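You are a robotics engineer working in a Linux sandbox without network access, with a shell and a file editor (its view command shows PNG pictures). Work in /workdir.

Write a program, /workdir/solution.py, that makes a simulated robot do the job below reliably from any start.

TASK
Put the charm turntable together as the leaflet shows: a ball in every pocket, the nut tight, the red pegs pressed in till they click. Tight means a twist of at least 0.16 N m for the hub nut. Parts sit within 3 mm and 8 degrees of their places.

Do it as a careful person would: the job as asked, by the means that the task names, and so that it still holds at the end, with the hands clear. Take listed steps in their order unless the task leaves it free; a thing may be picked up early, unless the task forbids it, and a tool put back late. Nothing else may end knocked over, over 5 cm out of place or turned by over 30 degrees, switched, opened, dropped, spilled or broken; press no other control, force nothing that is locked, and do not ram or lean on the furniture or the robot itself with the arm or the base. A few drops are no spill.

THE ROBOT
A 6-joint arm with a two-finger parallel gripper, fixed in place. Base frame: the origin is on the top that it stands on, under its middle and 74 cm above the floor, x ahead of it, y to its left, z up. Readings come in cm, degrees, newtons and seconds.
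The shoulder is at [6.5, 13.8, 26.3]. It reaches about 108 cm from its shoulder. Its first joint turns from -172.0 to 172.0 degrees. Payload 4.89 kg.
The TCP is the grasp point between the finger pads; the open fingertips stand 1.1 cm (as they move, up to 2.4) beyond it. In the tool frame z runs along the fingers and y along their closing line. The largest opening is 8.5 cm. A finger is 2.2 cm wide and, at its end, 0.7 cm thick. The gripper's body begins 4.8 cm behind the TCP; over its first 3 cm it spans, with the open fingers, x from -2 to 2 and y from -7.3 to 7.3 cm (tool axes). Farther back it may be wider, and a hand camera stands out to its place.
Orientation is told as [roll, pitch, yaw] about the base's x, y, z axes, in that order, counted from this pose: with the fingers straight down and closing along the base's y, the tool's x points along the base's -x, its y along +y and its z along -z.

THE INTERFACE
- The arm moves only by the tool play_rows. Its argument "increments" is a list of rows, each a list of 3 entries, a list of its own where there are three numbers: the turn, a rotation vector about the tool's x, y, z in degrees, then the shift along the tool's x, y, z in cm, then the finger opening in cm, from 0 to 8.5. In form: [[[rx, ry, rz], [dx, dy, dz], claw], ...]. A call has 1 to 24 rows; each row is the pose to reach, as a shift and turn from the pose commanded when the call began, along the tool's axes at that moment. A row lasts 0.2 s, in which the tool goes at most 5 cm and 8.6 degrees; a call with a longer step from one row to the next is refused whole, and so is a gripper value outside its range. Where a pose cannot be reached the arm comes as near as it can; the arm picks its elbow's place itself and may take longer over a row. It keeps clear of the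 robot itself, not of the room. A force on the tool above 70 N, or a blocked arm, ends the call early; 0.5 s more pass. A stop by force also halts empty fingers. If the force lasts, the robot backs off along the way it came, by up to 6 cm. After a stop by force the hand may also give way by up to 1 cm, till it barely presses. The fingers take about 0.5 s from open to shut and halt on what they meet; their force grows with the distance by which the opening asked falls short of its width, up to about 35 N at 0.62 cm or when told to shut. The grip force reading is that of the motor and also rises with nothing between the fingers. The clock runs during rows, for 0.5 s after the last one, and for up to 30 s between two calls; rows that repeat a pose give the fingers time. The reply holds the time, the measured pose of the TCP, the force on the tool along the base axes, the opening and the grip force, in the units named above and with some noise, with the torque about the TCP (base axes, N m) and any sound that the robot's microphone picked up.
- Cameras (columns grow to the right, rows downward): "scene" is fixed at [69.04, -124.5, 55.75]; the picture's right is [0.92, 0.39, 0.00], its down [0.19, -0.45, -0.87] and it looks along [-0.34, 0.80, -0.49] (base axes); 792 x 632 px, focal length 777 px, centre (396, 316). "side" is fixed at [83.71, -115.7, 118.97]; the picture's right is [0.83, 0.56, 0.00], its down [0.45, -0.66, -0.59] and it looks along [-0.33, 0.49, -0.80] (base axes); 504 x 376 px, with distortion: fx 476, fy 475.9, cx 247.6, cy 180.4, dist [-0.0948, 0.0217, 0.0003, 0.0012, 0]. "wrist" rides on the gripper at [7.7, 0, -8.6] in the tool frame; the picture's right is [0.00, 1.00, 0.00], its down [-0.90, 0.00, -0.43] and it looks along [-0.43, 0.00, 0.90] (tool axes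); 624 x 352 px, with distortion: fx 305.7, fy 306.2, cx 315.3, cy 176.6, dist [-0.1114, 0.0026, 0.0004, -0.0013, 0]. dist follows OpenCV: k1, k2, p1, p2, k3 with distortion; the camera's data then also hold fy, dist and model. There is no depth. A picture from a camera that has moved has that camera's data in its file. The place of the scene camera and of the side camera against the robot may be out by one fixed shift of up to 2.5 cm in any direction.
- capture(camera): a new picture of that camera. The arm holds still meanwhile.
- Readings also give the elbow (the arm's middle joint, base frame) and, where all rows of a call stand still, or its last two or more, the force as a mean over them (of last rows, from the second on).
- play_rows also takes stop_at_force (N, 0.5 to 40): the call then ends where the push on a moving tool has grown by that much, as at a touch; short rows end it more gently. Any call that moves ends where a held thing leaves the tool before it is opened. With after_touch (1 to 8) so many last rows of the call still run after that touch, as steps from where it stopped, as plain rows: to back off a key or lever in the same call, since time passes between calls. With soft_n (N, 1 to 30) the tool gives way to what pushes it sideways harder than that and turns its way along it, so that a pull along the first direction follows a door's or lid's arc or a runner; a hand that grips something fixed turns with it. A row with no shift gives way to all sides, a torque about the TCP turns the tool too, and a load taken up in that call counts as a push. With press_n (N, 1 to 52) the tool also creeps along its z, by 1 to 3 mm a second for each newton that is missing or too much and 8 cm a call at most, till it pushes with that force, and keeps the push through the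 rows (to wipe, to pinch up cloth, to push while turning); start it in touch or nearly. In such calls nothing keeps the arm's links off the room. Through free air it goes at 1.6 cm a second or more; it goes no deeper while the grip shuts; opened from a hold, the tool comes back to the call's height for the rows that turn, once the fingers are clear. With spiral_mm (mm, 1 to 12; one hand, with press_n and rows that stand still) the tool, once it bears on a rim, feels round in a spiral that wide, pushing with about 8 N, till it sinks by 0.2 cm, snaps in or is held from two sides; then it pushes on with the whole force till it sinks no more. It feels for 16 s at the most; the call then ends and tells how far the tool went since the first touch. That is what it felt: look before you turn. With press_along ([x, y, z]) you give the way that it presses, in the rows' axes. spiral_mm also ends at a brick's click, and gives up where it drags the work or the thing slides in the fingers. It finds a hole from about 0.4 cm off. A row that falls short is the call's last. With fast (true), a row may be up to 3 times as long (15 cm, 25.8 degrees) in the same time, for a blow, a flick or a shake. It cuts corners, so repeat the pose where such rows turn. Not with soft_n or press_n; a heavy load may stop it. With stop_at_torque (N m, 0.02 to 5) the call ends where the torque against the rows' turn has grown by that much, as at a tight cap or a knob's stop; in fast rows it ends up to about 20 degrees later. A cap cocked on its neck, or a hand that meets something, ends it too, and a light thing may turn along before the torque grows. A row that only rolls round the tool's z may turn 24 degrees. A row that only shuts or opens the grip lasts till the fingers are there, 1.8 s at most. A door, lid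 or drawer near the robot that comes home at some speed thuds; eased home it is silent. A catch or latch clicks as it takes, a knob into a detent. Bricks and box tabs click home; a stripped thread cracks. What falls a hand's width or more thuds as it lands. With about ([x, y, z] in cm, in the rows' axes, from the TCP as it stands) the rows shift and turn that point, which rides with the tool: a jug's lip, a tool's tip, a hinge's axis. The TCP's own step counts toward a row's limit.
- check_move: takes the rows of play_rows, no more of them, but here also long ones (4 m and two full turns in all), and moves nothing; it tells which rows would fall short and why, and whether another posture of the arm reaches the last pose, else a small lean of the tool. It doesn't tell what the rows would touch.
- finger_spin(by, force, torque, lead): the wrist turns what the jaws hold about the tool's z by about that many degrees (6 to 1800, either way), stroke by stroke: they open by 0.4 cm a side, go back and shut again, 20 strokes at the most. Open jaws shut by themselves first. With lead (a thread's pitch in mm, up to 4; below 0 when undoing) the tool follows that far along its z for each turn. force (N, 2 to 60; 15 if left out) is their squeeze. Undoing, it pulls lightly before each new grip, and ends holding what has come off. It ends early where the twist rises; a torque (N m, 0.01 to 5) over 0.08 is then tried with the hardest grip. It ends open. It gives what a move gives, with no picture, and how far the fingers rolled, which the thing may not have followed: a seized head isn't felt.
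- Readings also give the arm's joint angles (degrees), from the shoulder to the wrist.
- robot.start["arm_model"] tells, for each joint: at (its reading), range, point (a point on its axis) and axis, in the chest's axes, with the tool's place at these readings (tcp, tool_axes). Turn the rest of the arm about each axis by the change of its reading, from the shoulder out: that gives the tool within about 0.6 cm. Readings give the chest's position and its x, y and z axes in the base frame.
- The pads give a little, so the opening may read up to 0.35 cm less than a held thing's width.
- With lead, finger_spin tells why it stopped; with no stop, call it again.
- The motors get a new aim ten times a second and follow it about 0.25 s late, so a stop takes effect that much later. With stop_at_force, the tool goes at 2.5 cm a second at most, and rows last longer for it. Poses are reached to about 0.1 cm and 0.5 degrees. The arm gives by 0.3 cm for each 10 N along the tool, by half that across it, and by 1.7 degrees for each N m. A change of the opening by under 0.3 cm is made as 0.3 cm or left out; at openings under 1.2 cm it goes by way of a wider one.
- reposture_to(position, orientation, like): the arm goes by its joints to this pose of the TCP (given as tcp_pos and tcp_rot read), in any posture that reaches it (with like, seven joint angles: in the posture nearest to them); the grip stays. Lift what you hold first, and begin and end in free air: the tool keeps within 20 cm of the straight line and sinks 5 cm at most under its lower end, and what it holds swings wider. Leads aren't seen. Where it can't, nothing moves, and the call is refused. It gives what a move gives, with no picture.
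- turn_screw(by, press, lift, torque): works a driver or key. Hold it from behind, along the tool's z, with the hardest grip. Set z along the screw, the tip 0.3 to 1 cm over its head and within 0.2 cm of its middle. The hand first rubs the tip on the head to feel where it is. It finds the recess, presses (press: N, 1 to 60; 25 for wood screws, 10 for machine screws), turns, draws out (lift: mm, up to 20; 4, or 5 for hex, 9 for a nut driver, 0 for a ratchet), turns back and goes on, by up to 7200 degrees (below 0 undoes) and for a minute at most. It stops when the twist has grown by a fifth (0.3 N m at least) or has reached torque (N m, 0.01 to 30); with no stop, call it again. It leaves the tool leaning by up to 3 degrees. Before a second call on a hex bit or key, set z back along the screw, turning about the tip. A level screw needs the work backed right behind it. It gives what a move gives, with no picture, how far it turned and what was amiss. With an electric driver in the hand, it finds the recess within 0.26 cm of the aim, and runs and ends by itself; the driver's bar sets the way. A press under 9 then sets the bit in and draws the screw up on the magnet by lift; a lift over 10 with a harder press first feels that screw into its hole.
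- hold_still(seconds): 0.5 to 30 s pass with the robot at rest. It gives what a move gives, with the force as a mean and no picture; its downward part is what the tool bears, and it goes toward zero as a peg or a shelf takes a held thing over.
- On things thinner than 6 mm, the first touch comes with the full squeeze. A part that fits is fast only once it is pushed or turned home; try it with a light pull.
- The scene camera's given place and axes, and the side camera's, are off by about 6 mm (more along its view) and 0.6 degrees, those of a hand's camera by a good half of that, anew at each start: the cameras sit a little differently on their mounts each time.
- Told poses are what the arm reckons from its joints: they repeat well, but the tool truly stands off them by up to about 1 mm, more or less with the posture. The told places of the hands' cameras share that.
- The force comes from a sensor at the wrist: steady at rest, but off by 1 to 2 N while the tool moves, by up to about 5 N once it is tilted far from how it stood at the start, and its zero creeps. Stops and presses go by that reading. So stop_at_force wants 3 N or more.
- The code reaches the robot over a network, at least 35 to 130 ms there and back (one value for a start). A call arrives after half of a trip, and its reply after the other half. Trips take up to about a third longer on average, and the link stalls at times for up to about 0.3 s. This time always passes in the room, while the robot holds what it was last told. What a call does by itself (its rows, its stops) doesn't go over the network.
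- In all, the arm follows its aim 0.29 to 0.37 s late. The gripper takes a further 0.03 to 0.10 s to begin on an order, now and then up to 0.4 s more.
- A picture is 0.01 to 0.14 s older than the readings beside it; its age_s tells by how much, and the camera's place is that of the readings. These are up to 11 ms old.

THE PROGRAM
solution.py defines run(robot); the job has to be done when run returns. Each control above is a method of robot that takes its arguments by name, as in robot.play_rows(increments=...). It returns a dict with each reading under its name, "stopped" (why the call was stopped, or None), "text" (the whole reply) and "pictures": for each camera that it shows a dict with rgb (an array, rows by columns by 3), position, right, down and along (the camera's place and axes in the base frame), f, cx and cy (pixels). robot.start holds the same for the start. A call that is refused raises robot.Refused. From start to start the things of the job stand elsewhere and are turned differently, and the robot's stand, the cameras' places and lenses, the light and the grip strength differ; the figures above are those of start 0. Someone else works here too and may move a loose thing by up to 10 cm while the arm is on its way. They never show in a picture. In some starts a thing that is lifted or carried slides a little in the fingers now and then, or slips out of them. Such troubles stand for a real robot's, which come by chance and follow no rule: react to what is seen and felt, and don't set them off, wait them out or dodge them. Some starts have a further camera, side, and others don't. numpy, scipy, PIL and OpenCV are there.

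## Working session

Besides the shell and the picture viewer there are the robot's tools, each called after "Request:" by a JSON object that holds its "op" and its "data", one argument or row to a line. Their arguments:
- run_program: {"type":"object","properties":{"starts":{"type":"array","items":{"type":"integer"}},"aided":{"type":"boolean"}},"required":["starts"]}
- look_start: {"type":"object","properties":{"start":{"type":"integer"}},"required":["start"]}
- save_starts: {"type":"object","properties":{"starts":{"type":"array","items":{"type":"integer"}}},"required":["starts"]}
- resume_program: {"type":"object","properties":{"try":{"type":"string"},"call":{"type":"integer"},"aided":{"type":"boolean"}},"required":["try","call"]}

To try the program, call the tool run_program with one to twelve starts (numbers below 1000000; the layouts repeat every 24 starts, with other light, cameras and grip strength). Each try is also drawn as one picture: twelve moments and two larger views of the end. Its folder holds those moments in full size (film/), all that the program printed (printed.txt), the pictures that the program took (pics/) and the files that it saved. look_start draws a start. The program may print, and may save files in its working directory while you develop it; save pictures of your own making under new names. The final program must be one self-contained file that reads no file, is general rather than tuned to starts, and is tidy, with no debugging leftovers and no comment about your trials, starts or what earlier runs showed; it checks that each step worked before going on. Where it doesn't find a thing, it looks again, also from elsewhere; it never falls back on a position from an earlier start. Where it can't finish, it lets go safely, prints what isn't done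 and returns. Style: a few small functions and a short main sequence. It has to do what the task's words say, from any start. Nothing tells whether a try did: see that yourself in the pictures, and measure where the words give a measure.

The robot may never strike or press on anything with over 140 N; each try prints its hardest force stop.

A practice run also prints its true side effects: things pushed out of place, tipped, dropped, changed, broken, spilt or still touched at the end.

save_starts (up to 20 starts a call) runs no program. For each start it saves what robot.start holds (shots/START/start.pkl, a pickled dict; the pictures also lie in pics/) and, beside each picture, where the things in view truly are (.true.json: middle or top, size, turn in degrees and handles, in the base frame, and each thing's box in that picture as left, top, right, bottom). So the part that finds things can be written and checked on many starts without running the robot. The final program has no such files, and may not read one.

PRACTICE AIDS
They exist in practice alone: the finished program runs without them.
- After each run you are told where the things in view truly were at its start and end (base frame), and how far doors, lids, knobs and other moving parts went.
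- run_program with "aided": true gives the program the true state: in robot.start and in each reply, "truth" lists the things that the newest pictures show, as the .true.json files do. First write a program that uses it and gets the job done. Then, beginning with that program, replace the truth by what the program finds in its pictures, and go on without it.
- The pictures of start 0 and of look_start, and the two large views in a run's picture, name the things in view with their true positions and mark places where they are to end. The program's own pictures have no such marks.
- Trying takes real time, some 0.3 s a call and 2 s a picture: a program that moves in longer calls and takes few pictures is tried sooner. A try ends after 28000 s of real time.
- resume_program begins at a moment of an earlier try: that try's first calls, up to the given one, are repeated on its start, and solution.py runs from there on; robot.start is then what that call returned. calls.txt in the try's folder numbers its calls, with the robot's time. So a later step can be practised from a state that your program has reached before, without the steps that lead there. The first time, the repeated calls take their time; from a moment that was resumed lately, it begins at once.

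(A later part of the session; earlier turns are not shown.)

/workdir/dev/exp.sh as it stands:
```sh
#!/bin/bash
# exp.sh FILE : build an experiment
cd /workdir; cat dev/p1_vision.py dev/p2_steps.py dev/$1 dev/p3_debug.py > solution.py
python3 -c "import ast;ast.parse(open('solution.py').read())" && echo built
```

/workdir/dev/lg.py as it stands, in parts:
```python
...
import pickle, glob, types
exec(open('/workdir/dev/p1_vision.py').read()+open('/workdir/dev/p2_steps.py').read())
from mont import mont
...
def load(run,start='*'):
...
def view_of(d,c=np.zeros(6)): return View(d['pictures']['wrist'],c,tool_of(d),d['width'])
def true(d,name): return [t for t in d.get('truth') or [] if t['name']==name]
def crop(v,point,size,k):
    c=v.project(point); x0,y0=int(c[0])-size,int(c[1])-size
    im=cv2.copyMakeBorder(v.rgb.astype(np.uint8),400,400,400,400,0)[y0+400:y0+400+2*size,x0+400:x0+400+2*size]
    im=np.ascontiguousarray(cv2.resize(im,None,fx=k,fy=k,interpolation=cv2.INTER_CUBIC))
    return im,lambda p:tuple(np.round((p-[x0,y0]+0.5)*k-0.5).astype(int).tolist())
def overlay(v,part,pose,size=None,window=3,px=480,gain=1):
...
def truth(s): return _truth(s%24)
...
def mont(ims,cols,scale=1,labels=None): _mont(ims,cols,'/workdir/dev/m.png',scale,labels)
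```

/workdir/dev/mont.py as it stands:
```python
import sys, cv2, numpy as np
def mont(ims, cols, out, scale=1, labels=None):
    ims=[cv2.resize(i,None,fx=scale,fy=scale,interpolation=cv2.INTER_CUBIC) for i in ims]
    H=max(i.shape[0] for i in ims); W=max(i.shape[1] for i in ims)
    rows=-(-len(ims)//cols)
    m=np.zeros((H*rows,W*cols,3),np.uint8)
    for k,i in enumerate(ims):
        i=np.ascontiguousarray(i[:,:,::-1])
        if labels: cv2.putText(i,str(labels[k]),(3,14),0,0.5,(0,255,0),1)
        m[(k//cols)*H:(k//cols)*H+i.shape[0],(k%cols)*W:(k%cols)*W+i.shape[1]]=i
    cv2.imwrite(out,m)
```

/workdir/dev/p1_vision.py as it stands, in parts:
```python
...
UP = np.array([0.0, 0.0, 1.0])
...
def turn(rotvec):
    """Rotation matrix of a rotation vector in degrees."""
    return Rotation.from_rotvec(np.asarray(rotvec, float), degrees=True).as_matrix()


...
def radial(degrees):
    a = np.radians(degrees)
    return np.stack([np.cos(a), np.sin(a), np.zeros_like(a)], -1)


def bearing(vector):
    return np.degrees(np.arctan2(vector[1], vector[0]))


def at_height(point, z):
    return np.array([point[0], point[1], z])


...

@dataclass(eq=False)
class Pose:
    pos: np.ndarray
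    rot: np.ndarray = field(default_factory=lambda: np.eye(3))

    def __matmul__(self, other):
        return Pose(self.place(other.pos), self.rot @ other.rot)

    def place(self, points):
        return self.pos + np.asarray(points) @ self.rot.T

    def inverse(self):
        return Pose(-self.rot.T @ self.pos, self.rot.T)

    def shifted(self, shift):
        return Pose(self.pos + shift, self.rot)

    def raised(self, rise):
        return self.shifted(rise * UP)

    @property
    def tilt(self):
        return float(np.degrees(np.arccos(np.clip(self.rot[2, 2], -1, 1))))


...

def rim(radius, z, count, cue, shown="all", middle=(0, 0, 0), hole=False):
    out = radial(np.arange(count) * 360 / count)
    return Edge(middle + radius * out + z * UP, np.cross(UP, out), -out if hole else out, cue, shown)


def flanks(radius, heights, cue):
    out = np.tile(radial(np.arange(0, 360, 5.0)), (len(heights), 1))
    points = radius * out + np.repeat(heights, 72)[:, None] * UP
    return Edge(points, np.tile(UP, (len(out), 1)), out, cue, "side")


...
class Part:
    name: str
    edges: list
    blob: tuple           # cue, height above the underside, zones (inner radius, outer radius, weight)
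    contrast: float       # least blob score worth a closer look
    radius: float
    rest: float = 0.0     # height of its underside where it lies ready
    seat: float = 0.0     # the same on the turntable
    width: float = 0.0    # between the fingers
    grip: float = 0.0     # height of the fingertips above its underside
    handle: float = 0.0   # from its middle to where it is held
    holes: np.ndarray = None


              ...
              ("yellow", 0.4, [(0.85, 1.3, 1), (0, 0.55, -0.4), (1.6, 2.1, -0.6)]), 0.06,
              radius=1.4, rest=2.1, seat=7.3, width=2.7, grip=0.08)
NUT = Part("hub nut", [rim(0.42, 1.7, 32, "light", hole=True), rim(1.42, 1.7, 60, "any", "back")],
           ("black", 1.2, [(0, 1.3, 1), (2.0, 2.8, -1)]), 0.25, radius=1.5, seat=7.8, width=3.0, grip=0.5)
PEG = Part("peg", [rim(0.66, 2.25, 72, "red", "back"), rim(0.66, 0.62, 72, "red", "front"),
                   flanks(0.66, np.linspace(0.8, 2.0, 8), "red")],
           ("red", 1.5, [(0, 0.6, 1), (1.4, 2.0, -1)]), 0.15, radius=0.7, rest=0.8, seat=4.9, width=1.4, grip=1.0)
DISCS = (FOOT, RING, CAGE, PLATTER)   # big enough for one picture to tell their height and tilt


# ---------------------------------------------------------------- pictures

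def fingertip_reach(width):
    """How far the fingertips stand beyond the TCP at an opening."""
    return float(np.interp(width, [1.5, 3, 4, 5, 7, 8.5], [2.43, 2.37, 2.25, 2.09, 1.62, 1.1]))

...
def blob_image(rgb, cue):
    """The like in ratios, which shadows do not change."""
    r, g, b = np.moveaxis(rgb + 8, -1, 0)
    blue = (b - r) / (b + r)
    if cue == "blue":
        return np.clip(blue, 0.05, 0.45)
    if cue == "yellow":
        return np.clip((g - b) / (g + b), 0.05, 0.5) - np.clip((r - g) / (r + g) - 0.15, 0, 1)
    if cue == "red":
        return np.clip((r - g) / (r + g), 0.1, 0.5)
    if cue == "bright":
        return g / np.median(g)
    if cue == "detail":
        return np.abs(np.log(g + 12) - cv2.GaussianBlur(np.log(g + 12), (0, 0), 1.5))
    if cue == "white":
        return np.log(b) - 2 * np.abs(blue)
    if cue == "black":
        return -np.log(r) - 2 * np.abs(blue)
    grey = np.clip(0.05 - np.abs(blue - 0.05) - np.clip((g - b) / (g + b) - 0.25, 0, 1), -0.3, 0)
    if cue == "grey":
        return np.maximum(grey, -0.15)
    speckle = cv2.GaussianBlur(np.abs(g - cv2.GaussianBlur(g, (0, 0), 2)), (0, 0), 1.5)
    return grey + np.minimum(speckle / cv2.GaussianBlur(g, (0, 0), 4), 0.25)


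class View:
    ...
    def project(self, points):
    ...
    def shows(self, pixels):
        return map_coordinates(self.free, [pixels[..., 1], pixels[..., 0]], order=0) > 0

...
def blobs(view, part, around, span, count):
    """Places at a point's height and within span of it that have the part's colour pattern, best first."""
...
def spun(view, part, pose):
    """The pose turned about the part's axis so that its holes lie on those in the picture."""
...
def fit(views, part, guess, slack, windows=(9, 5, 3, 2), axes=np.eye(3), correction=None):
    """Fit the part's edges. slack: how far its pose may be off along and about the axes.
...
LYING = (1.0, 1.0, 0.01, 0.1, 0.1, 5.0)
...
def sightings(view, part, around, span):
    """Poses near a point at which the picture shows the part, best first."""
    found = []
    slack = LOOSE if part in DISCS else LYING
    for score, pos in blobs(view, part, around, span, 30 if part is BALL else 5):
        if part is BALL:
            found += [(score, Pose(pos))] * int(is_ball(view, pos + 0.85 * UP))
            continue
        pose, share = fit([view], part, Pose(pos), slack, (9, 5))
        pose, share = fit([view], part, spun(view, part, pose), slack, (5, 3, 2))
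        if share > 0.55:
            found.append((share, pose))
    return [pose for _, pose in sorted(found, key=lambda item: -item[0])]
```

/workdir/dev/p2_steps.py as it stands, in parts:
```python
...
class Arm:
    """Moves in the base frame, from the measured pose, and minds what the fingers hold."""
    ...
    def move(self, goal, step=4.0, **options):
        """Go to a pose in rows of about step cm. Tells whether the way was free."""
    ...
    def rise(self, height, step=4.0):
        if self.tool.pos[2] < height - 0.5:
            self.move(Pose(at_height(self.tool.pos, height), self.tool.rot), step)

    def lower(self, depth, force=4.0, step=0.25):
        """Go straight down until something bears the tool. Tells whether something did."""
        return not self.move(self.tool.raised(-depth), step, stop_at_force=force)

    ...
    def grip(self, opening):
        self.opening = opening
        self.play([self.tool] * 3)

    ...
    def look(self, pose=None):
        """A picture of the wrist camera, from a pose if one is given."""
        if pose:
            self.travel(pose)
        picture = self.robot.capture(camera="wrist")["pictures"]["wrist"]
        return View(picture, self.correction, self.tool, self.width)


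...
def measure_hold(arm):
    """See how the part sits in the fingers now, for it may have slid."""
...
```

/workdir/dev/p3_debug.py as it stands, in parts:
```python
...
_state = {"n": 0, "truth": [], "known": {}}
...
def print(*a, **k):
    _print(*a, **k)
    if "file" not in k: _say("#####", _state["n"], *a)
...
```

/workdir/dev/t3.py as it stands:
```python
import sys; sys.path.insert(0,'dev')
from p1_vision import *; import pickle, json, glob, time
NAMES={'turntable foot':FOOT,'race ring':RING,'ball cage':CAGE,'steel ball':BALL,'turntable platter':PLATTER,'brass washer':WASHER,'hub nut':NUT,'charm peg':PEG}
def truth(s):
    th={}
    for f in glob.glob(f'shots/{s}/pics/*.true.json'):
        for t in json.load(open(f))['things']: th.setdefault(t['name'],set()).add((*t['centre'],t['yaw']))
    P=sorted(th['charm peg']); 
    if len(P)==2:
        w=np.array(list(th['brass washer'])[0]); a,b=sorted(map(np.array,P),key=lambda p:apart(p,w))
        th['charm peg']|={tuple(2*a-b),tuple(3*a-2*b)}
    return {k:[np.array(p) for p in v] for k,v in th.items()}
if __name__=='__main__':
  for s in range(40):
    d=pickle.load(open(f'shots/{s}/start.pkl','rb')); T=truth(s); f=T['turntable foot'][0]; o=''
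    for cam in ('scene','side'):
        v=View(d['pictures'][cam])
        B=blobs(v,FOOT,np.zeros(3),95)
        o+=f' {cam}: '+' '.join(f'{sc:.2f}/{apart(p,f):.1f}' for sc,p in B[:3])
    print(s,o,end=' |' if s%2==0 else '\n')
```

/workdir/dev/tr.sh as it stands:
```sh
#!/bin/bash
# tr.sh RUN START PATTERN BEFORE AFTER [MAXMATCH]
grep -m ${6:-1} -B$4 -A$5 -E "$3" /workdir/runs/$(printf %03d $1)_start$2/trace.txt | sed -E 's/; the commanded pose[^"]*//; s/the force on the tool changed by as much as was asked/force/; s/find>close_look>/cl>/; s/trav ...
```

Request:
{"op": "resume_program", "data": {
  "try": "runs/021_start2",
  "call": 392,
  "aided": true
}}

```text
start 2: the program ran to its end; ended at 883 s after 89 calls; force stops 0; side effects: vt peg2 is still touched; picture: runs/023_start2/film.png
truly, at the start (base frame, cm): turntable foot middle [22.5, -45.4, 4.6], turned 85.0 degrees; race ring middle [13.5, -63.5, 1.2], turned 118.0 degrees; ball cage middle [33.2, -67.9, 0.8], turned 68.0 degrees; steel ball middle [41.7, -32.0, 1.9], turned 71.0 degrees; steel ball middle [43.0, -28.0, 1.9], turned 71.0 degrees; steel ball middle [44.4, -24.0, 1.9], turned 71.0 degrees; steel ball middle [45.7, -20.1, 1.9], turned 71.0 degrees; steel ball middle [37.7, -30.7, 1.9], turned 71.0 degrees; steel ball middle [39.1, -26.7, 1.9], turned 71.0 degrees; steel ball middle [40.4, -22.7, 1.9], turned 71.0 degrees; steel ball middle [41.7, -18.7, 1.9], turned 71.0 degrees; turntable platter middle [14.2, -27.0, 1.3], turned 92.0 degrees; brass washer middle [24.3, -80.6, 2.3], turned 83.0 degrees; hub nut middle [44.0, -49.2, 0.9], turned 89.0 degrees; charm peg middle [45.6, -83.4, 2.9], turned 83.0 degrees; charm peg middle [40.7, -82.7,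 2.9], turned 83.0 degrees
truly, at the end (base frame, cm): turntable foot middle [22.5, -45.4, 4.6], turned 85.0 degrees; race ring middle [22.4, -45.4, 2.9], turned 130.0 degrees; ball cage middle [22.6, -45.4, 3.9], turned 61.0 degrees; turntable platter middle [22.5, -45.4, 6.0], turned 110.0 degrees; brass washer middle [22.5, -45.4, 7.5], turned 78.0 degrees; hub nut middle [22.5, -45.4, 8.7], turned 141.0 degrees; charm peg middle [45.6, -83.4, 2.9], turned 83.0 degrees; charm peg middle [40.7, -82.7, 2.9], turned 83.0 degrees; charm peg middle [24.9, -40.3, 8.5], turned 71.0 degrees; charm peg middle [22.6, -59.8, 0.7], turned -105.0 degrees; ball block middle [41.4, -25.6, 0.7], turned 71.0 degrees; ring rest middle [13.6, -63.5, 0.5], turned 118.0 degrees; turntable leaflet middle [-6.6, -51.8, 13.3], turned 90.0 degrees; peg block middle [34.2, -81.9, 1.3], turned 83.0 degrees
off -0.05 0.04 0.89 [ 22.57 -45.37   4.7 ] [(5.48, 1.6), (5.38, 6.9), (5.31, 11.7)] F 2.7 0.0 False
off -0.0 0.01 0.91 [ 22.5  -45.39   4.7 ] [(5.51, 1.2), (5.37, 5.4), (5.3, 10.1)] F 0.5 0.6 False
off 0.11 -0.01 0.9 [ 22.45 -45.32   4.71] [(5.56, 1.6), (5.48, 4.8), (5.32, 10.4)] F -1.7 0.5 False
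off 0.17 0.04 0.88 [ 22.56 -45.31   4.71] [(5.58, 0.9), (5.45, 3.9), (5.29, 8.4)] F -1.2 0.8 False
off -0.2 0.13 0.95 [ 22.56 -45.33   4.7 ] [(5.46, 1.9), (5.4, 8.2), (5.38, 16.1)] F 0.1 0.1 False
off -0.28 0.17 0.97 [ 22.52 -45.33   4.7 ] [(5.46, 2.1), (5.41, 8.6), (5.39, 13.7)] F 0.6 0.2 False
off -0.26 0.3 0.93 [ 22.5  -45.38   4.7 ] [(5.44, 1.7), (5.39, 8.6), (5.38, 14.3)] F 2.7 0.4 False
off -0.1 0.2 0.93 [ 22.52 -45.32   4.7 ] [(5.44, 1.5), (5.39, 8.0), (5.38, 13.9)] F 0.0 0.0 False
off -0.06 0.45 0.91 [ 22.54 -45.32   4.7 ] [(5.47, 2.0), (5.38, 7.4), (5.38, 13.3)] F 0.0 -0.1 False
off -0.13 0.06 0.95 [ 22.53 -45.31   4.7 ] [(5.43, 1.4), (5.38, 8.4), (5.4, 13.8)] F -0.1 0.1 False
off -0.03 0.02 0.94 [ 22.52 -45.34   4.71] [(5.43, 1.1), (5.38, 8.3), (5.36, 13.9)] F 3.4 0.4 False
```

```bash
cd /workdir && cat > dev/e3.py <<'E'

def run(robot):
    arm = Arm(robot); arm.opening = 0.4
    arm.correction = np.array([0.094, -0.31, -0.49, -0.002, -0.013, -0.348])
    axis = np.array([22.48, -45.42, 0])
    arm.load = PEG
    arm.hold = arm.tool.inverse() @ Pose(np.array([24.65, -40.25, 6.32]))
    measure_hold(arm)
    base = arm.tool
    def tell(tag):
        print(tag, arm.tool.pos.round(2), arm.reply["contact_force"], arm.width, "snap" in arm.reply["text"])
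    def peg():
        v = arm.look()
        print([(t["centre"], t["foot_top_z"], t["tilt"]) for t in _state["truth"] if t["name"] in ("charm peg", "turntable platter") and t["centre"][2] > 4])
    arm.move(base.shifted([0.02, 0.08, 0]), 0.3)
    arm.lower(1.4, 4, 0.1); tell("touch")
    while arm.reply["contact_force"][2] < 15:
        arm.move(arm.tool.raised(-0.3), 0.1); tell("push")
    peg()
    for k in range(3):
        arm.move(arm.tool.raised(0.15), 0.1); tell("relax")
    peg()
    arm.load = None
    arm.grip(2.7); tell("open"); peg()
    arm.move(Pose(at_height(arm.tool.pos, 12.6), arm.tool.rot), 0.5); tell("up"); peg()
    arm.grip(0); tell("shut"); peg()
    arm.lower(1.2, 4, 0.1); tell("touch"); peg()
    for k in range(10):
        arm.move(arm.tool.raised(-0.3), 0.1); tell("push")
        if arm.reply["contact_force"][2] > 45: break
    peg()
    arm.rise(15, 1); peg()
E
dev/exp.sh e3.py
```

```text
built
```

Request:
{"op": "resume_program", "data": {
  "try": "runs/021_start2",
  "call": 392,
  "aided": true
}}

```text
start 2: the program ran to its end; ended at 784 s after 32 calls; force stops 0; side effects: none; picture: runs/024_start2/film.png
truly, at the start (base frame, cm): turntable foot middle [22.5, -45.4, 4.6], turned 85.0 degrees; race ring middle [13.5, -63.5, 1.2], turned 118.0 degrees; ball cage middle [33.2, -67.9, 0.8], turned 68.0 degrees; steel ball middle [41.7, -32.0, 1.9], turned 71.0 degrees; steel ball middle [43.0, -28.0, 1.9], turned 71.0 degrees; steel ball middle [44.4, -24.0, 1.9], turned 71.0 degrees; steel ball middle [45.7, -20.1, 1.9], turned 71.0 degrees; steel ball middle [37.7, -30.7, 1.9], turned 71.0 degrees; steel ball middle [39.1, -26.7, 1.9], turned 71.0 degrees; steel ball middle [40.4, -22.7, 1.9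], turned 71.0 degrees; steel ball middle [41.7, -18.7, 1.9], turned 71.0 degrees; turntable platter middle [14.2, -27.0, 1.3], turned 92.0 degrees; brass washer middle [24.3, -80.6, 2.3], turned 83.0 degrees; hub nut middle [44.0, -49.2, 0.9], turned 89.0 degrees; charm peg middle [45.6, -83.4, 2.9], turned 83.0 degrees; charm peg middle [40.7, -82.7, 2.9], turned 83.0 degrees
truly, at the end (base frame, cm): turntable foot middle [22.5, -45.4, 4.6], turned 85.0 degrees; race ring middle [22.4, -45.4, 2.9], turned 130.0 degrees; ball cage middle [22.5, -45.5, 3.9], turned 32.0 degrees; turntable platter middle [22.5, -45.4, 6.0], turned 45.0 degrees; brass washer middle [22.5, -45.4, 7.5], turned 13.0 degrees; hub nut middle [22.5, -45.4, 8.7], turned 141.0 degrees; charm peg middle [45.6, -83.4, 2.9], turned 83.0 degrees; charm peg middle [40.7, -82.7, 2.9], turned 83.0 degrees; charm peg middle [35.6, -48.2, 0.7], turned -155.0 degrees; charm peg middle [22.6, -59.8, 0.7], turned -105.0 degrees; ball block middle [41.4, -25.6, 0.7], turned 71.0 degrees; ring rest middle [13.6, -63.5, 0.5], turned 118.0 degrees; turntable leaflet middle [-6.6, -51.8, 13.3], turned 90.0 degrees
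touch [ 24.7  -40.17   8.91] [-0.2, 0.6, 1.5] 1.37 False
push [ 24.71 -40.17   8.8 ] [-0.3, 0.6, 6.5] 1.37 False
push [ 24.72 -40.2    8.74] [-0.5, 0.3, 10.7] 1.37 False
push [ 24.72 -40.21   8.56] [-0.3, 1.0, 16.5] 1.37 False
[([22.5, -45.4, 6.1], [4.4, 7.7], 2), ([24.7, -40.3, 7.3], [5.1, 9.4], 1)]
relax [ 24.71 -40.18   8.56] [-0.4, 0.4, 11.8] 1.37 False
relax [ 24.7  -40.18   8.57] [-0.2, 0.1, 8.7] 1.37 False
relax [ 24.71 -40.16   8.61] [0.0, 0.1, 4.0] 1.37 False
[([22.5, -45.4, 6.0], [4.6, 7.4], 1), ([24.7, -40.2, 7.3], [5.2, 9.4], 0)]
open [ 24.7  -40.13   8.4 ] [-0.1, 0.1, 0.3] 2.74 False
[([22.5, -45.4, 6.0], [4.7, 7.3], 0), ([24.5, -40.2, 7.4], [5.2, 9.5], 5)]
up [ 24.71 -40.14  12.61] [0.0, -0.2, -0.6] 2.74 False
[([22.5, -45.4, 6.0], [4.7, 7.3], 0), ([24.5, -40.2, 7.4], [5.2, 9.5], 5)]
shut [ 24.71 -40.14  12.61] [-0.1, -0.5, -0.8] 0.0 False
[([22.5, -45.4, 6.0], [4.7, 7.3], 0), ([24.5, -40.2, 7.4], [5.2, 9.5], 5)]
touch [ 24.7  -40.15  11.84] [-0.4, -0.2, 2.0] 0.0 False
[([22.6, -45.4, 6.0], [4.7, 7.3], 0), ([24.6, -40.2, 7.4], [5.2, 9.5], 7)]
push [ 24.62 -40.19  11.76] [-0.5, 0.4, 6.4] 0.0 False
push [ 24.65 -40.24  11.68] [-1.9, 0.9, 12.6] 0.0 False
push [ 24.64 -40.11  10.93] [0.3, -0.3, 0.6] 0.0 False
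push [ 24.65 -40.1   10.68] [-0.1, 0.4, 0.6] 0.0 False
push [ 24.64 -40.11  10.36] [0.0, 0.3, 1.0] 0.0 False
push [ 24.64 -40.12  10.05] [-0.1, 0.4, 1.0] 0.0 False
push [ 24.64 -40.11   9.75] [-0.4, 0.2, 0.6] 0.0 False
push [ 24.63 -40.11   9.44] [-0.4, 0.0, 0.8] 0.0 False
push [ 24.66 -40.11   9.16] [-0.3, 0.0, 0.6] 0.0 False
push [ 24.65 -40.13   8.85] [-0.8, 0.2, 0.6] 0.0 False
[([22.5, -45.4, 6.0], [4.7, 7.3], 0)]
[([22.5, -45.4, 6.0], [4.7, 7.3], 0)]
```

```bash
cd /workdir && python3 - <<'E'
exec(open('/workdir/dev/lg.py').read())
ims=[]
for s in (0,2,14,35):
    L,c=load(21,s); ax=at_height(truth(s)['turntable foot'][0],0)
    ks=[k for k,(t,d) in enumerate(L) if 'fit_nut>inspect' in t][:1]+[k for k,(t,d) in enumerate(L) if 'fit_nut' in t and 'close_look' in t][-1:]
    for k in ks:
        v=view_of(L[k][1],c); P=np.array(true(L[k][1],'hub nut')[0]['centre'])-[0,0,0.9]
        B=blobs(v,NUT,P,3,3)
        pose,sh=fit([v],NUT,Pose(P),LYING,(9,5,3,2))
        print(s,k,L[k][0],[(round(float(a),2),b.round(2)) for a,b in B],pose.pos.round(2),round(sh,2))
        ims.append(overlay(v,NUT,pose,size=40,px=330,gain=1.6))
mont(ims,4)
E
W=230 dev/tr.sh 21 35 "measure washer" 0 4 2
```

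```text
0 86 358 fit_nut>inspect>look [(0.83, array([ 26.76, -49.23,   7.8 ]))] [ 26.88 -49.39   7.8 ] 0.52
0 157 570 fit_nut>grasp>find>close_look>look [(0.98, array([ 26.79, -49.51,   7.8 ]))] [ 26.89 -49.54   7.8 ] 0.68
2 81 347 fit_nut>inspect>look [(0.91, array([ 22.35, -45.13,   7.8 ]))] [ 22.49 -45.39   7.8 ] 0.64
2 78 329 fit_nut>grasp>find>close_look>look [(0.86, array([ 43.77, -48.69,   0.  ]))] [ 43.97 -49.14  -0.  ] 0.91
14 88 367 fit_nut>inspect>look [(0.88, array([ 27.32, -47.53,   7.8 ]))] [ 27.47 -47.78   7.8 ] 0.6
14 85 349 fit_nut>grasp>find>close_look>look [(0.91, array([ 38.33, -49.89,   0.  ]))] [ 38.23 -49.88  -0.  ] 0.91
35 88 363 fit_nut>inspect>look [(0.83, array([28.17, 40.61,  7.8 ]))] [28.27 40.86  7.8 ] 0.66
35 85 343 fit_nut>grasp>find>close_look>look [(0.82, array([23.36, 52.12,  0.  ]))] [23.43 52.   -0.  ] 0.95
     fit measure washer [51.3  58.58  2.02] tilt 0.0 share 1.00 moved [-0.01 -0.    0.01] [('TRUE', [51.3, 58.6, 2.3], [2.1, 2.5], 0)] 
     measure washer [51.27 58.55  2.1 ] tilt 0.0 [('TRUE', [51.3, 58.6, 2.3], [2.1, 2.5], 0)]
301 fos>take>grasp>tm 2  t 439.5 [51.27, 58.57, 8.59] [-0.1, 0.4, 41.4] F [-0.1, 0.2, -0.5] w 4.03 0.1 
302 fos>take>grasp>move 10 {'saf': 5} t 442.2 [51.37, 58.6, 4.57] [-0.2, -0.3, 42.0] F [-0.3, 0.1, 0.6] w 4.03 0.0 
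303 fos>take>grasp>grip 3  t 444.3 [51.39, 58.57, 4.82] [0.1, -0.4, 42.0] F [-0.5, -0.7, 5.9] w 1.71 0.0 
##### 303 washer: the washer is not in the fingers
```

View /workdir/dev/m.png

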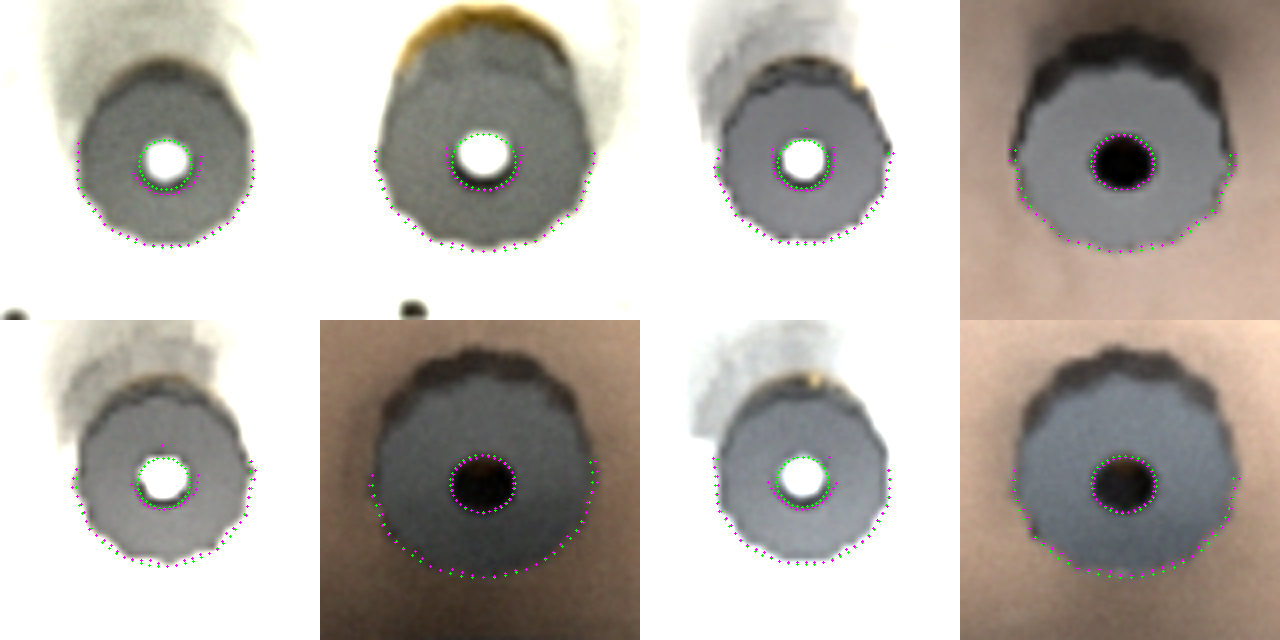

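```bash
cd /workdir && python3 - <<'E'
exec(open('/workdir/dev/lg.py').read())
ims=[]
for s in (35,2):
    L,c=load(21,s); P=np.array(truth(s)['brass washer'][0]); P[2]=2.0
    cand=[]
    for k,(t,d) in enumerate(L):
        if 'wrist' not in d['pictures']: continue
        v=view_of(d,c); px=v.project(P)
        if v.shows(px[None]).all() and 30<px[0]<590 and 30<px[1]<320: cand.append((round(float(np.linalg.norm(v.camera.pos-P)),1),k,t.split('>')[0]))
    cand.sort(); print(cand[:8])
    for dist,k,_ in cand[:1]+[x for x in cand if 'peg' in x[2]][:2]:
        v=view_of(L[k][1],c); im,f=crop(v,P,55,4); ims.append(im)
mont(ims,3)
E
W=200 dev/tr.sh 21 35 "measure washer" 0 12 9 | grep -E "grasp>(move|grip)|measure washer|lift" | tail -5
```

```text
     fit measure washer [51.15 58.76  2.08] tilt 0.0 share 0.98 moved [-0.01 -0.   -0.01] [('TRUE', [51.2, 58.8, 2.3], [2.1, 2.5], 0)] 
     measure washer [51.14 58.75  2.1 ] tilt 0.0 [('TRUE', [51.2, 58.8, 2.3], [2.1, 2.5], 0)]
321 fos>take>grasp>move 10 {'saf': 5} t 474.7 [51.18, 58.71, 4.52] [-0.1, 0.0, 42.2] F [0.3, -0.2, 0.1] w 4.03 0.1 
322 fos>take>grasp>grip 3  t 476.8 [51.18, 58.71, 4.54] [-0.1, 0.0, 42.3] F [-0.2, -0.2, 0.5] w 2.58 33.4 
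323 fos>take>lift>move 6  t 478.7 [51.15, 58.72, 6.51] [-0.1, 0.0, 42.3] F [-0.6, -0.1, -0.7] w 2.58 33.6 Traceback (most recent call last):
  File "<stdin>", line 8, in <module>
  File "<string>", line 237, in project
ValueError: operands could not be broadcast together with shapes (4,) (3,) 
```

View /workdir/dev/m.png

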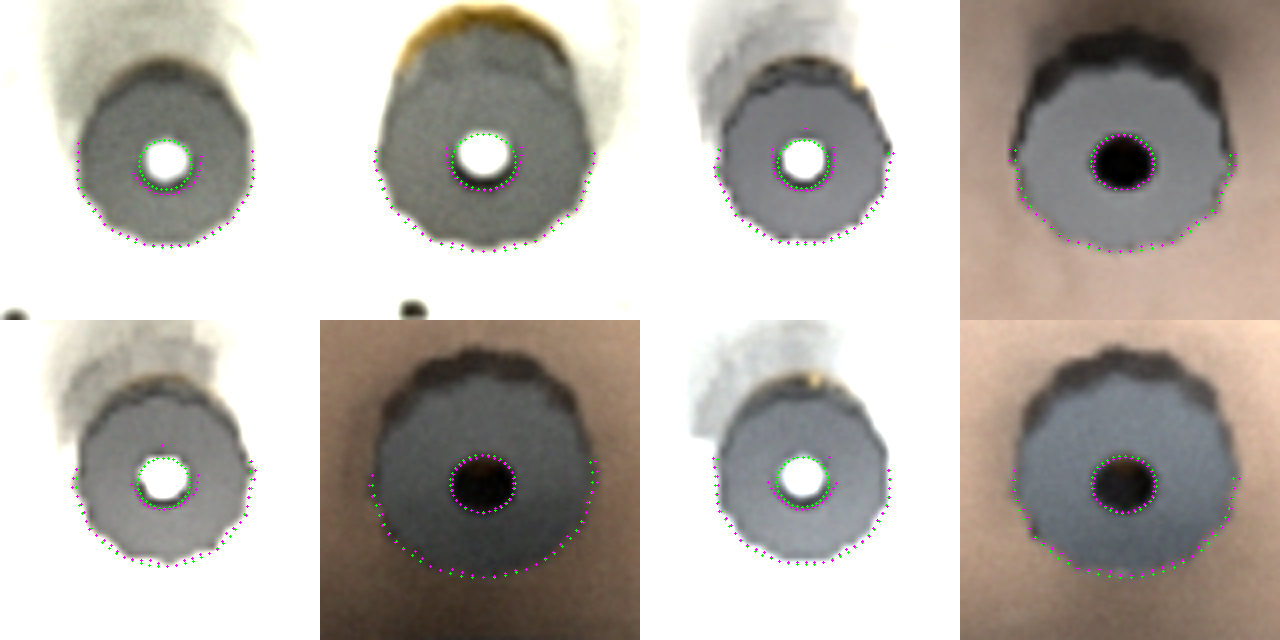

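```bash
cd /workdir && python3 - <<'E'
exec(open('/workdir/dev/lg.py').read())
ims=[]
for s in (35,2):
    L,c=load(21,s); P=at_height(truth(s)['brass washer'][0],2.0)
    cand=[]
    for k,(t,d) in enumerate(L):
        if 'wrist' not in d['pictures']: continue
        v=view_of(d,c); px=v.project(P)
        if v.shows(px[None]).all() and 30<px[0]<590 and 30<px[1]<320: cand.append((round(float(np.linalg.norm(v.camera.pos-P)),1),k,t.split('>')[0]))
    cand.sort(); print(cand[:8])
    for dist,k,_ in cand[:1]+[x for x in cand if 'peg' in x[2]][:2]:
        v=view_of(L[k][1],c); im,f=crop(v,P,55,3); ims.append(im)
mont(ims,3)
E
```

```text
[(16.8, 91, '370 fit_peg'), (16.8, 114, '498 fit_peg'), (17.1, 75, '300 fit_on_spindle'), (17.1, 81, '319 fit_on_spindle'), (18.0, 101, '424 fit_peg'), (18.1, 116, '504 fit_peg'), (18.1, 126, '557 fit_peg'), (18.1, 130, '569 fit_peg')]
[(17.3, 119, '518 fit_peg'), (17.3, 129, '548 fit_peg'), (17.3, 137, '572 fit_peg'), (17.4, 121, '524 fit_peg'), (17.4, 127, '542 fit_peg'), (17.4, 135, '566 fit_peg'), (17.5, 74, '309 fit_on_spindle'), (17.5, 84, '354 fit_peg')]
```

View /workdir/dev/m.png

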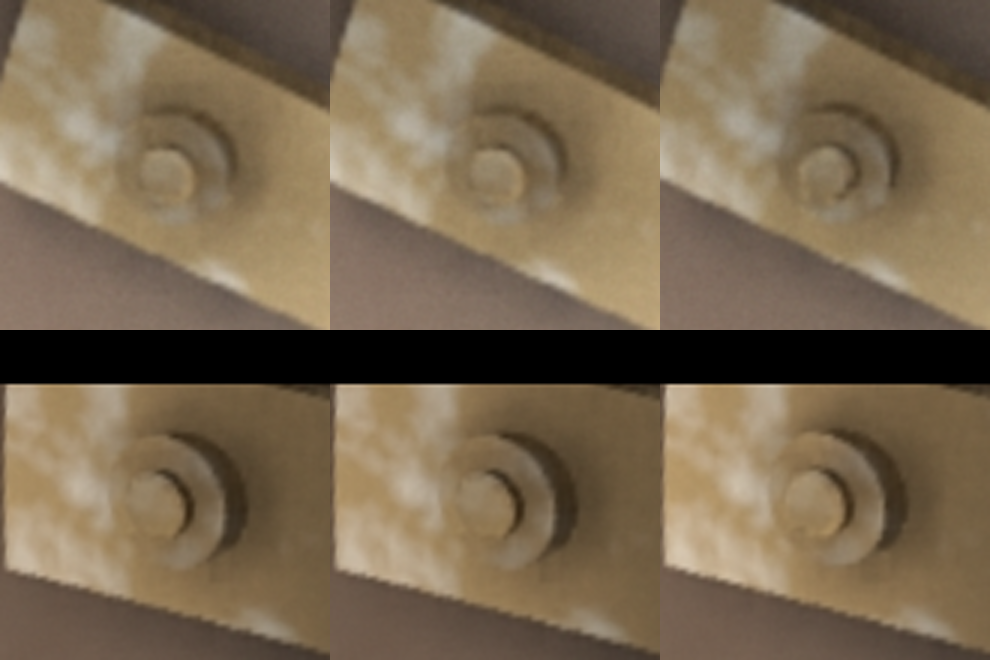

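```bash
cd /workdir && python3 - <<'E'
p='/workdir/dev/p1_vision.py'; s=open(p).read()
def rep(a,b):
    global s
    assert s.count(a)==1,(s.count(a),a)
    s=s.replace(a,b)
rep(s[s.index('@dataclass\nclass Edge:'):s.index('def rim(')],'''@dataclass
class Edge:
    """Points along an edge of a round part, with its direction and the way out of the material."""
    points: np.ndarray
    along: np.ndarray
    outward: np.ndarray
    cue: str
    shown: str
    axis: np.ndarray = field(default_factory=lambda: UP)

    def moved(self, pose):
        return Edge(pose.place(self.points), self.along @ pose.rot.T, self.outward @ pose.rot.T,
                    self.cue, self.shown, pose.rot @ self.axis)

    def seen_from(self, eye):
        """Which points belong to the outline for an eye given in the part's frame."""
        sight = eye - self.points
        facing = (sight * self.outward).sum(1) / np.linalg.norm(np.cross(sight, self.axis), axis=1)
        facing *= np.sign(sight @ self.axis)
        return {"all": np.isfinite(facing), "back": facing < 0, "front": facing > 0.2,
                "side": np.abs(facing) < 0.05}[self.shown]


''')
rep(s[s.index('def flanks('):s.index('@dataclass(eq=False)\nclass Part')],'''def flanks(low, high, count, cue):
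    """The wall of a cylinder or cone between two rims, each given by its radius and height."""
    out = np.tile(radial(np.arange(0, 360, 5.0)), (count, 1))
    radius, z = np.repeat(np.linspace(low, high, count), 72, axis=0).T[..., None]
    spread, rise = np.subtract(high, low) / np.linalg.norm(np.subtract(high, low))
    return Edge(radius * out + z * UP, spread * out + rise * UP, rise * out - spread * UP, cue, "side")


''')
rep('''    holes: np.ndarray = None
''','''    holes: np.ndarray = None
''')
rep('''radius=1.4, rest=2.1, seat=7.3, width=2.7, grip=0.08)''','''radius=1.4, rest=2.1, seat=7.3, width=2.7, grip=-0.05)''')
rep('''[rim(0.42, 1.7, 32, "light", hole=True),''','''[rim(0.4, 1.7, 32, "any", hole=True),''')
rep(s[s.index('PEG = Part('):s.index('DISCS = ')],'''PEG = Part("peg", [rim(0.66, 2.25, 72, "red", "back"), rim(0.66, 0.62, 72, "red", "front"),
                   flanks((0.66, 0.8), (0.66, 2.0), 8, "red")],
           ("red", 1.5, [(0, 0.6, 1), (1.4, 2.0, -1)]), 0.15, radius=0.7, rest=0.8, seat=4.9, width=0.27, grip=2.6)
TOPPLED = Pose(np.array([-1.4, 0, 0.66]), turn([0, 90, 0]))   # a peg on its side, with the pin along x
FALLEN = Part("fallen peg", [edge.moved(TOPPLED) for edge in (
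    rim(0.66, 0.62, 24, "red", "front"), flanks((0.66, 0.8), (0.66, 2.0), 12, "red"),
    flanks((0.56, 2.3), (0.34, 2.48), 5, "red"), flanks((0.29, 0.15), (0.29, 0.4), 5, "red"))],
    ("red", 0.66, [(0, 0.6, 1), (1.5, 2.1, -1)]), 0.15, radius=2.8, width=1.4, grip=0.15)
HOLE = Part("peg hole", [rim(0.33, 0, 32, "light", hole=True)],
            ("dark", 0.0, [(0, 0.22, 1), (0.5, 0.7, -1)]), 0.5, radius=0.4, rest=1.4, seat=5.5)
''')
rep('''    if cue == "detail":''','''    if cue == "dark":
        return -np.log(g)
    if cue == "detail":''')
rep('''        pose, share = fit([view], part, Pose(pos), slack, (9, 5))
        pose, share = fit([view], part, spun(view, part, pose), slack, (5, 3, 2))
        if share > 0.55:
''','''        guesses = [Pose(pos, turn(angle * UP)) for angle in (range(0, 360, 30) if part is FALLEN else [0])]
        guesses = [spun(view, part, fit([view], part, guess, slack, (9, 5))[0]) for guess in guesses]
        pose, share = max((fit([view], part, guess, slack, (5, 3, 2)) for guess in guesses), key=lambda item: item[1])
        if share > 0.55:
''')
open(p,'w').write(s)
E
cat > dev/t_fallen.py <<'E'
exec(open('/workdir/dev/lg.py').read())
import time
ims=[]
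for s,P,ks in ((14,[30.8,-60.7,0],(137,136,149,161)),(14,[27.0,-76.5,0],(119,123,159,118)),(2,[47.0,-85.4,1.4],(133,123,135,119))):
    L,c=load(21,s)
    for k in ks:
        v=view_of(L[k][1],c); t0=time.time()
        S=sightings(v,FALLEN,np.array(P,float),3)
        if not S: print(s,k,'none',blobs(v,FALLEN,np.array(P,float),3,3)); continue
        pose,sh=fit([v],FALLEN,S[0],LYING,(2,))
        _,sh2=fit([v],FALLEN,pose@Pose(np.zeros(3),turn([0,0,180])),LYING,(5,3,2))
        print(s,k,pose.pos.round(2),round(bearing(pose.rot[:,0])),round(sh,2),'flipped',round(sh2,2),'centre',pose.place([0.7,0,0.66]).round(2),round(time.time()-t0,1))
        ims.append(overlay(v,FALLEN,pose,size=32,px=330))
mont(ims,4)
E
python3 dev/t_fallen.py
```

```text
14 137 [ 30.86 -61.42  -0.  ] 94 0.93 flipped 0.84 centre [ 30.82 -60.72   0.66] 0.5
14 136 [ 30.83 -61.43  -0.  ] 94 0.97 flipped 0.86 centre [ 30.78 -60.74   0.66] 0.5
14 149 [ 30.9  -61.42  -0.  ] -92 0.78 flipped 0.67 centre [ 30.88 -62.12   0.66] 0.5
14 161 [ 30.95 -61.57  -0.  ] 90 0.87 flipped 0.73 centre [ 30.95 -60.87   0.66] 0.6
14 119 [ 27.23 -77.05  -0.  ] 115 0.97 flipped 0.74 centre [ 26.93 -76.42   0.66] 0.6
14 123 [ 27.22 -77.12   0.  ] 115 0.9 flipped 0.68 centre [ 26.92 -76.49   0.66] 0.6
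14 159 [ 27.25 -77.08  -0.  ] 114 0.88 flipped 0.74 centre [ 26.97 -76.44   0.66] 0.6
14 118 [ 27.25 -77.13  -0.  ] 114 0.99 flipped 0.75 centre [ 26.96 -76.48   0.66] 0.6
2 133 [ 46.69 -84.87   1.4 ] -56 0.94 flipped 0.73 centre [ 47.08 -85.45   2.06] 0.6
2 123 [ 46.67 -84.87   1.4 ] -56 0.94 flipped 0.79 centre [ 47.07 -85.45   2.06] 0.5
2 135 [ 46.64 -84.75   1.4 ] -57 0.92 flipped 0.77 centre [ 47.02 -85.34   2.06] 0.6
2 119 [ 46.69 -84.77   1.4 ] -56 0.98 flipped 0.8 centre [ 47.08 -85.35   2.06] 0.6
```

View /workdir/dev/m.png

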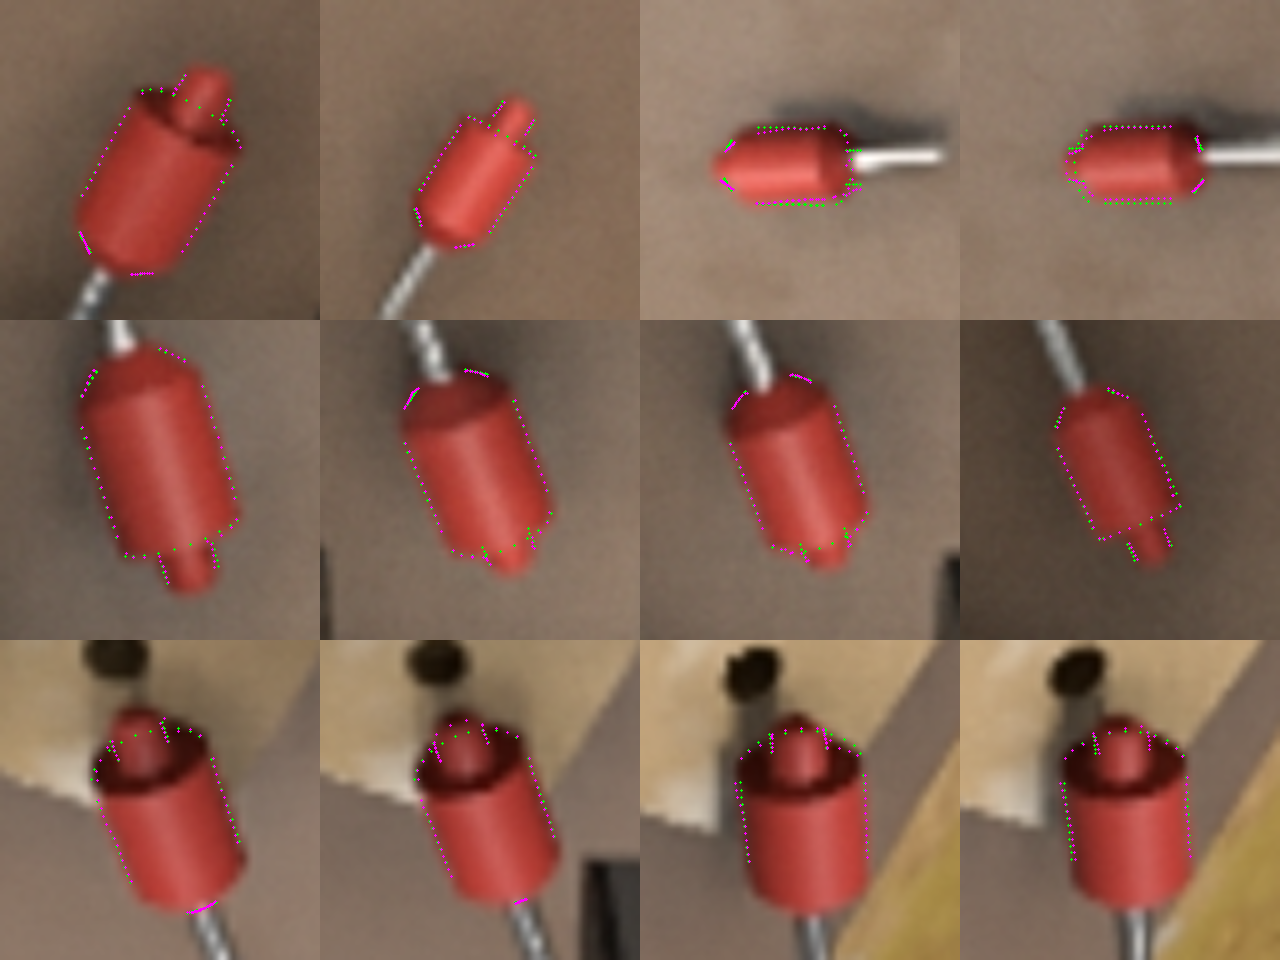

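```bash
cd /workdir && python3 - <<'E'
p='/workdir/dev/p1_vision.py'; s=open(p).read()
def rep(a,b):
    global s
    assert s.count(a)==1,(s.count(a),a)
    s=s.replace(a,b)
rep('''flanks((0.29, 0.15), (0.29, 0.4), 5, "red"))],''','''flanks((0.29, 0.15), (0.29, 0.4), 5, "red"),
    flanks((0.14, 3.0), (0.14, 4.0), 8, "any"))],''')
open(p,'w').write(s)
E
python3 dev/t_fallen.py; cat > dev/t_hole.py <<'E'
exec(open('/workdir/dev/lg.py').read())
for s,ks in ((2,(94,102,110)),(14,(101,109,114))):
    L,c=load(21,s)
    for k in ks:
        v=view_of(L[k][1],c); P=at_height(v.tool.place([0,0,3.4]),5.5)
        B=blobs(v,HOLE,P,2.5,3); S=sightings(v,HOLE,P,2.5)
        print(s,k,[(round(float(a),2),b.round(2)) for a,b in B],[(x.pos.round(2),round(fit([v],HOLE,x,LYING,(2,))[1],2)) for x in S])
L,c=load(21,2)
for k in (133,123,135,119,136,137):
    v=view_of(L[k][1],c); P=np.array([38,-82,1.4])
    B=blobs(v,HOLE,P,13,8); S=sightings(v,HOLE,P,13)
    print(k,[round(float(a),2) for a,b in B],[(x.pos[:2].round(2).tolist(),float(round(fit([v],HOLE,x,LYING,(2,))[1],2))) for x in S])
E
python3 dev/t_hole.py; grep -n "fit_peg" runs/021_start2/trace.txt | head -2 | cut -c1-120;  grep -n "fit_peg" runs/021_start14/trace.txt | head -2 | cut -c1-120; grep -n "fit_peg" runs/021_start35/trace.txt | head -2 | cut -c1-120
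```

```text
14 137 [ 30.86 -61.42  -0.  ] 94 0.83 flipped 0.7 centre [ 30.81 -60.72   0.66] 0.6
14 136 [ 30.83 -61.43  -0.  ] 94 0.98 flipped 0.71 centre [ 30.78 -60.74   0.66] 0.6
14 149 [ 30.86 -61.44  -0.  ] 93 0.8 flipped 0.63 centre [ 30.82 -60.74   0.66] 0.6
14 161 [ 30.91 -61.52  -0.  ] 94 0.83 flipped 0.54 centre [ 30.87 -60.82   0.66] 0.6
14 119 [ 27.22 -77.06  -0.  ] 115 0.88 flipped 0.6 centre [ 26.93 -76.42   0.66] 0.6
14 123 [ 27.22 -77.13  -0.  ] 115 0.81 flipped 0.59 centre [ 26.92 -76.49   0.66] 0.6
14 159 [ 27.25 -77.09  -0.  ] 115 0.88 flipped 0.54 centre [ 26.95 -76.45   0.66] 0.6
14 118 [ 27.24 -77.13  -0.  ] 115 0.99 flipped 0.65 centre [ 26.95 -76.49   0.66] 0.6
2 133 [ 46.69 -84.87   1.4 ] -57 0.9 flipped 0.53 centre [ 47.07 -85.46   2.06] 0.6
2 123 [ 46.67 -84.88   1.4 ] -56 0.91 flipped 0.7 centre [ 47.07 -85.45   2.06] 0.6
2 135 [ 46.64 -84.75   1.4 ] -56 0.74 flipped 0.77 centre [ 47.04 -85.33   2.06] 0.6
2 119 [ 46.7  -84.76   1.4 ] -55 0.88 flipped 0.75 centre [ 47.1  -85.33   2.06] 0.6
2 94 [(1.94, array([ 24.7, -40.2,   5.5]))] [(array([ 24.72, -40.2 ,   5.5 ]), np.float64(0.72))]
2 102 [(2.15, array([ 24.61, -40.09,   5.5 ]))] [(array([ 24.61, -40.12,   5.5 ]), np.float64(0.81))]
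2 110 [(1.92, array([ 24.7 , -40.28,   5.5 ]))] [(array([ 24.69, -40.29,   5.5 ]), np.float64(0.75))]
14 101 [(1.44, array([ 32.45, -45.11,   5.5 ])), (0.9, array([ 30.75, -46.84,   5.5 ])), (0.89, array([ 31.42, -47.43,   5.5 ]))] [(array([ 32.42, -45.16,   5.5 ]), np.float64(0.62)), (array([ 31.33, -47.48,   5.5 ]), np.float64(0.6))]
14 109 [(1.24, array([ 32.49, -45.34,   5.5 ])), (1.04, array([ 30.67, -46.89,   5.5 ])), (0.77, array([ 31.37, -47.5 ,   5.5 ]))] [(array([ 32.46, -45.36,   5.5 ]), np.float64(0.72))]
14 114 [(1.61, array([ 24.91, -42.6 ,   5.5 ])), (0.74, array([ 25.05, -43.48,   5.5 ]))] [(array([ 24.92, -42.65,   5.5 ]), np.float64(1.0))]
133 [1.47, 1.35, 1.32, 1.32, 1.29, 1.25, 1.1, 1.04] [([30.77, -81.47], 1.0), ([35.71, -82.1], 1.0), ([45.6, -83.36], 1.0), ([40.66, -82.73], 0.91), ([35.89, -86.07], 0.62)]
123 [1.57, 1.39, 1.35, 1.35, 1.23, 1.22, 1.13, 1.08] [([45.58, -83.39], 1.0), ([30.74, -81.49], 1.0), ([35.69, -82.11], 0.97), ([40.64, -82.77], 0.94), ([35.09, -86.5], 0.66)]
135 [1.8, 1.57, 1.2, 1.16, 1.12, 1.12, 1.06, 0.94] [([45.56, -83.39], 1.0), ([40.6, -82.75], 1.0), ([47.3, -84.38], 0.72), ([46.14, -84.66], 0.56), ([35.3, -86.47], 0.56)]
119 [1.76, 1.64, 1.15, 1.12, 1.12, 1.08, 1.05, 1.03] [([45.59, -83.36], 1.0), ([40.63, -82.72], 0.97), ([47.38, -84.4], 0.56), ([34.73, -86.43], 0.59)]
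136 [2.0, 1.88, 1.37, 1.12, 1.11, 0.9, 0.9, 0.63] [([40.57, -82.75], 1.0), ([45.53, -83.39], 1.0), ([35.6, -82.12], 1.0), ([47.39, -84.15], 0.62)]
137 [1.81, 1.7, 1.2, 1.19, 1.17, 1.0, 0.99, 0.88] [([45.58, -83.38], 1.0), ([40.62, -82.73], 0.97), ([46.31, -84.52], 0.59), ([34.72, -86.45], 0.59)]
438:348 fit_peg>holes>inspect>look>travel>move 2  t 668.0 [22.66, -47.43, 19.92] [0.1, 0.0, -86.1] F [-0.2, 0.9, 0.0] T 
439:349 PIC 82 fit_peg>holes>inspect>look
464:368 fit_peg>holes>inspect>look>travel>move 2  t 756.5 [27.87, -49.8, 19.97] [-0.1, -0.1, -80.5] F [-1.1, -0.5, 0.1] 
465:369 PIC 89 fit_peg>holes>inspect>look
459:364 fit_peg>holes>inspect>look>travel>move 2  t 686.8 [29.76, 42.29, 20.02] [-0.3, 0.3, 44.5] F [-1.1, -0.4, -0.9] T
460:365 PIC 89 fit_peg>holes>inspect>look
```

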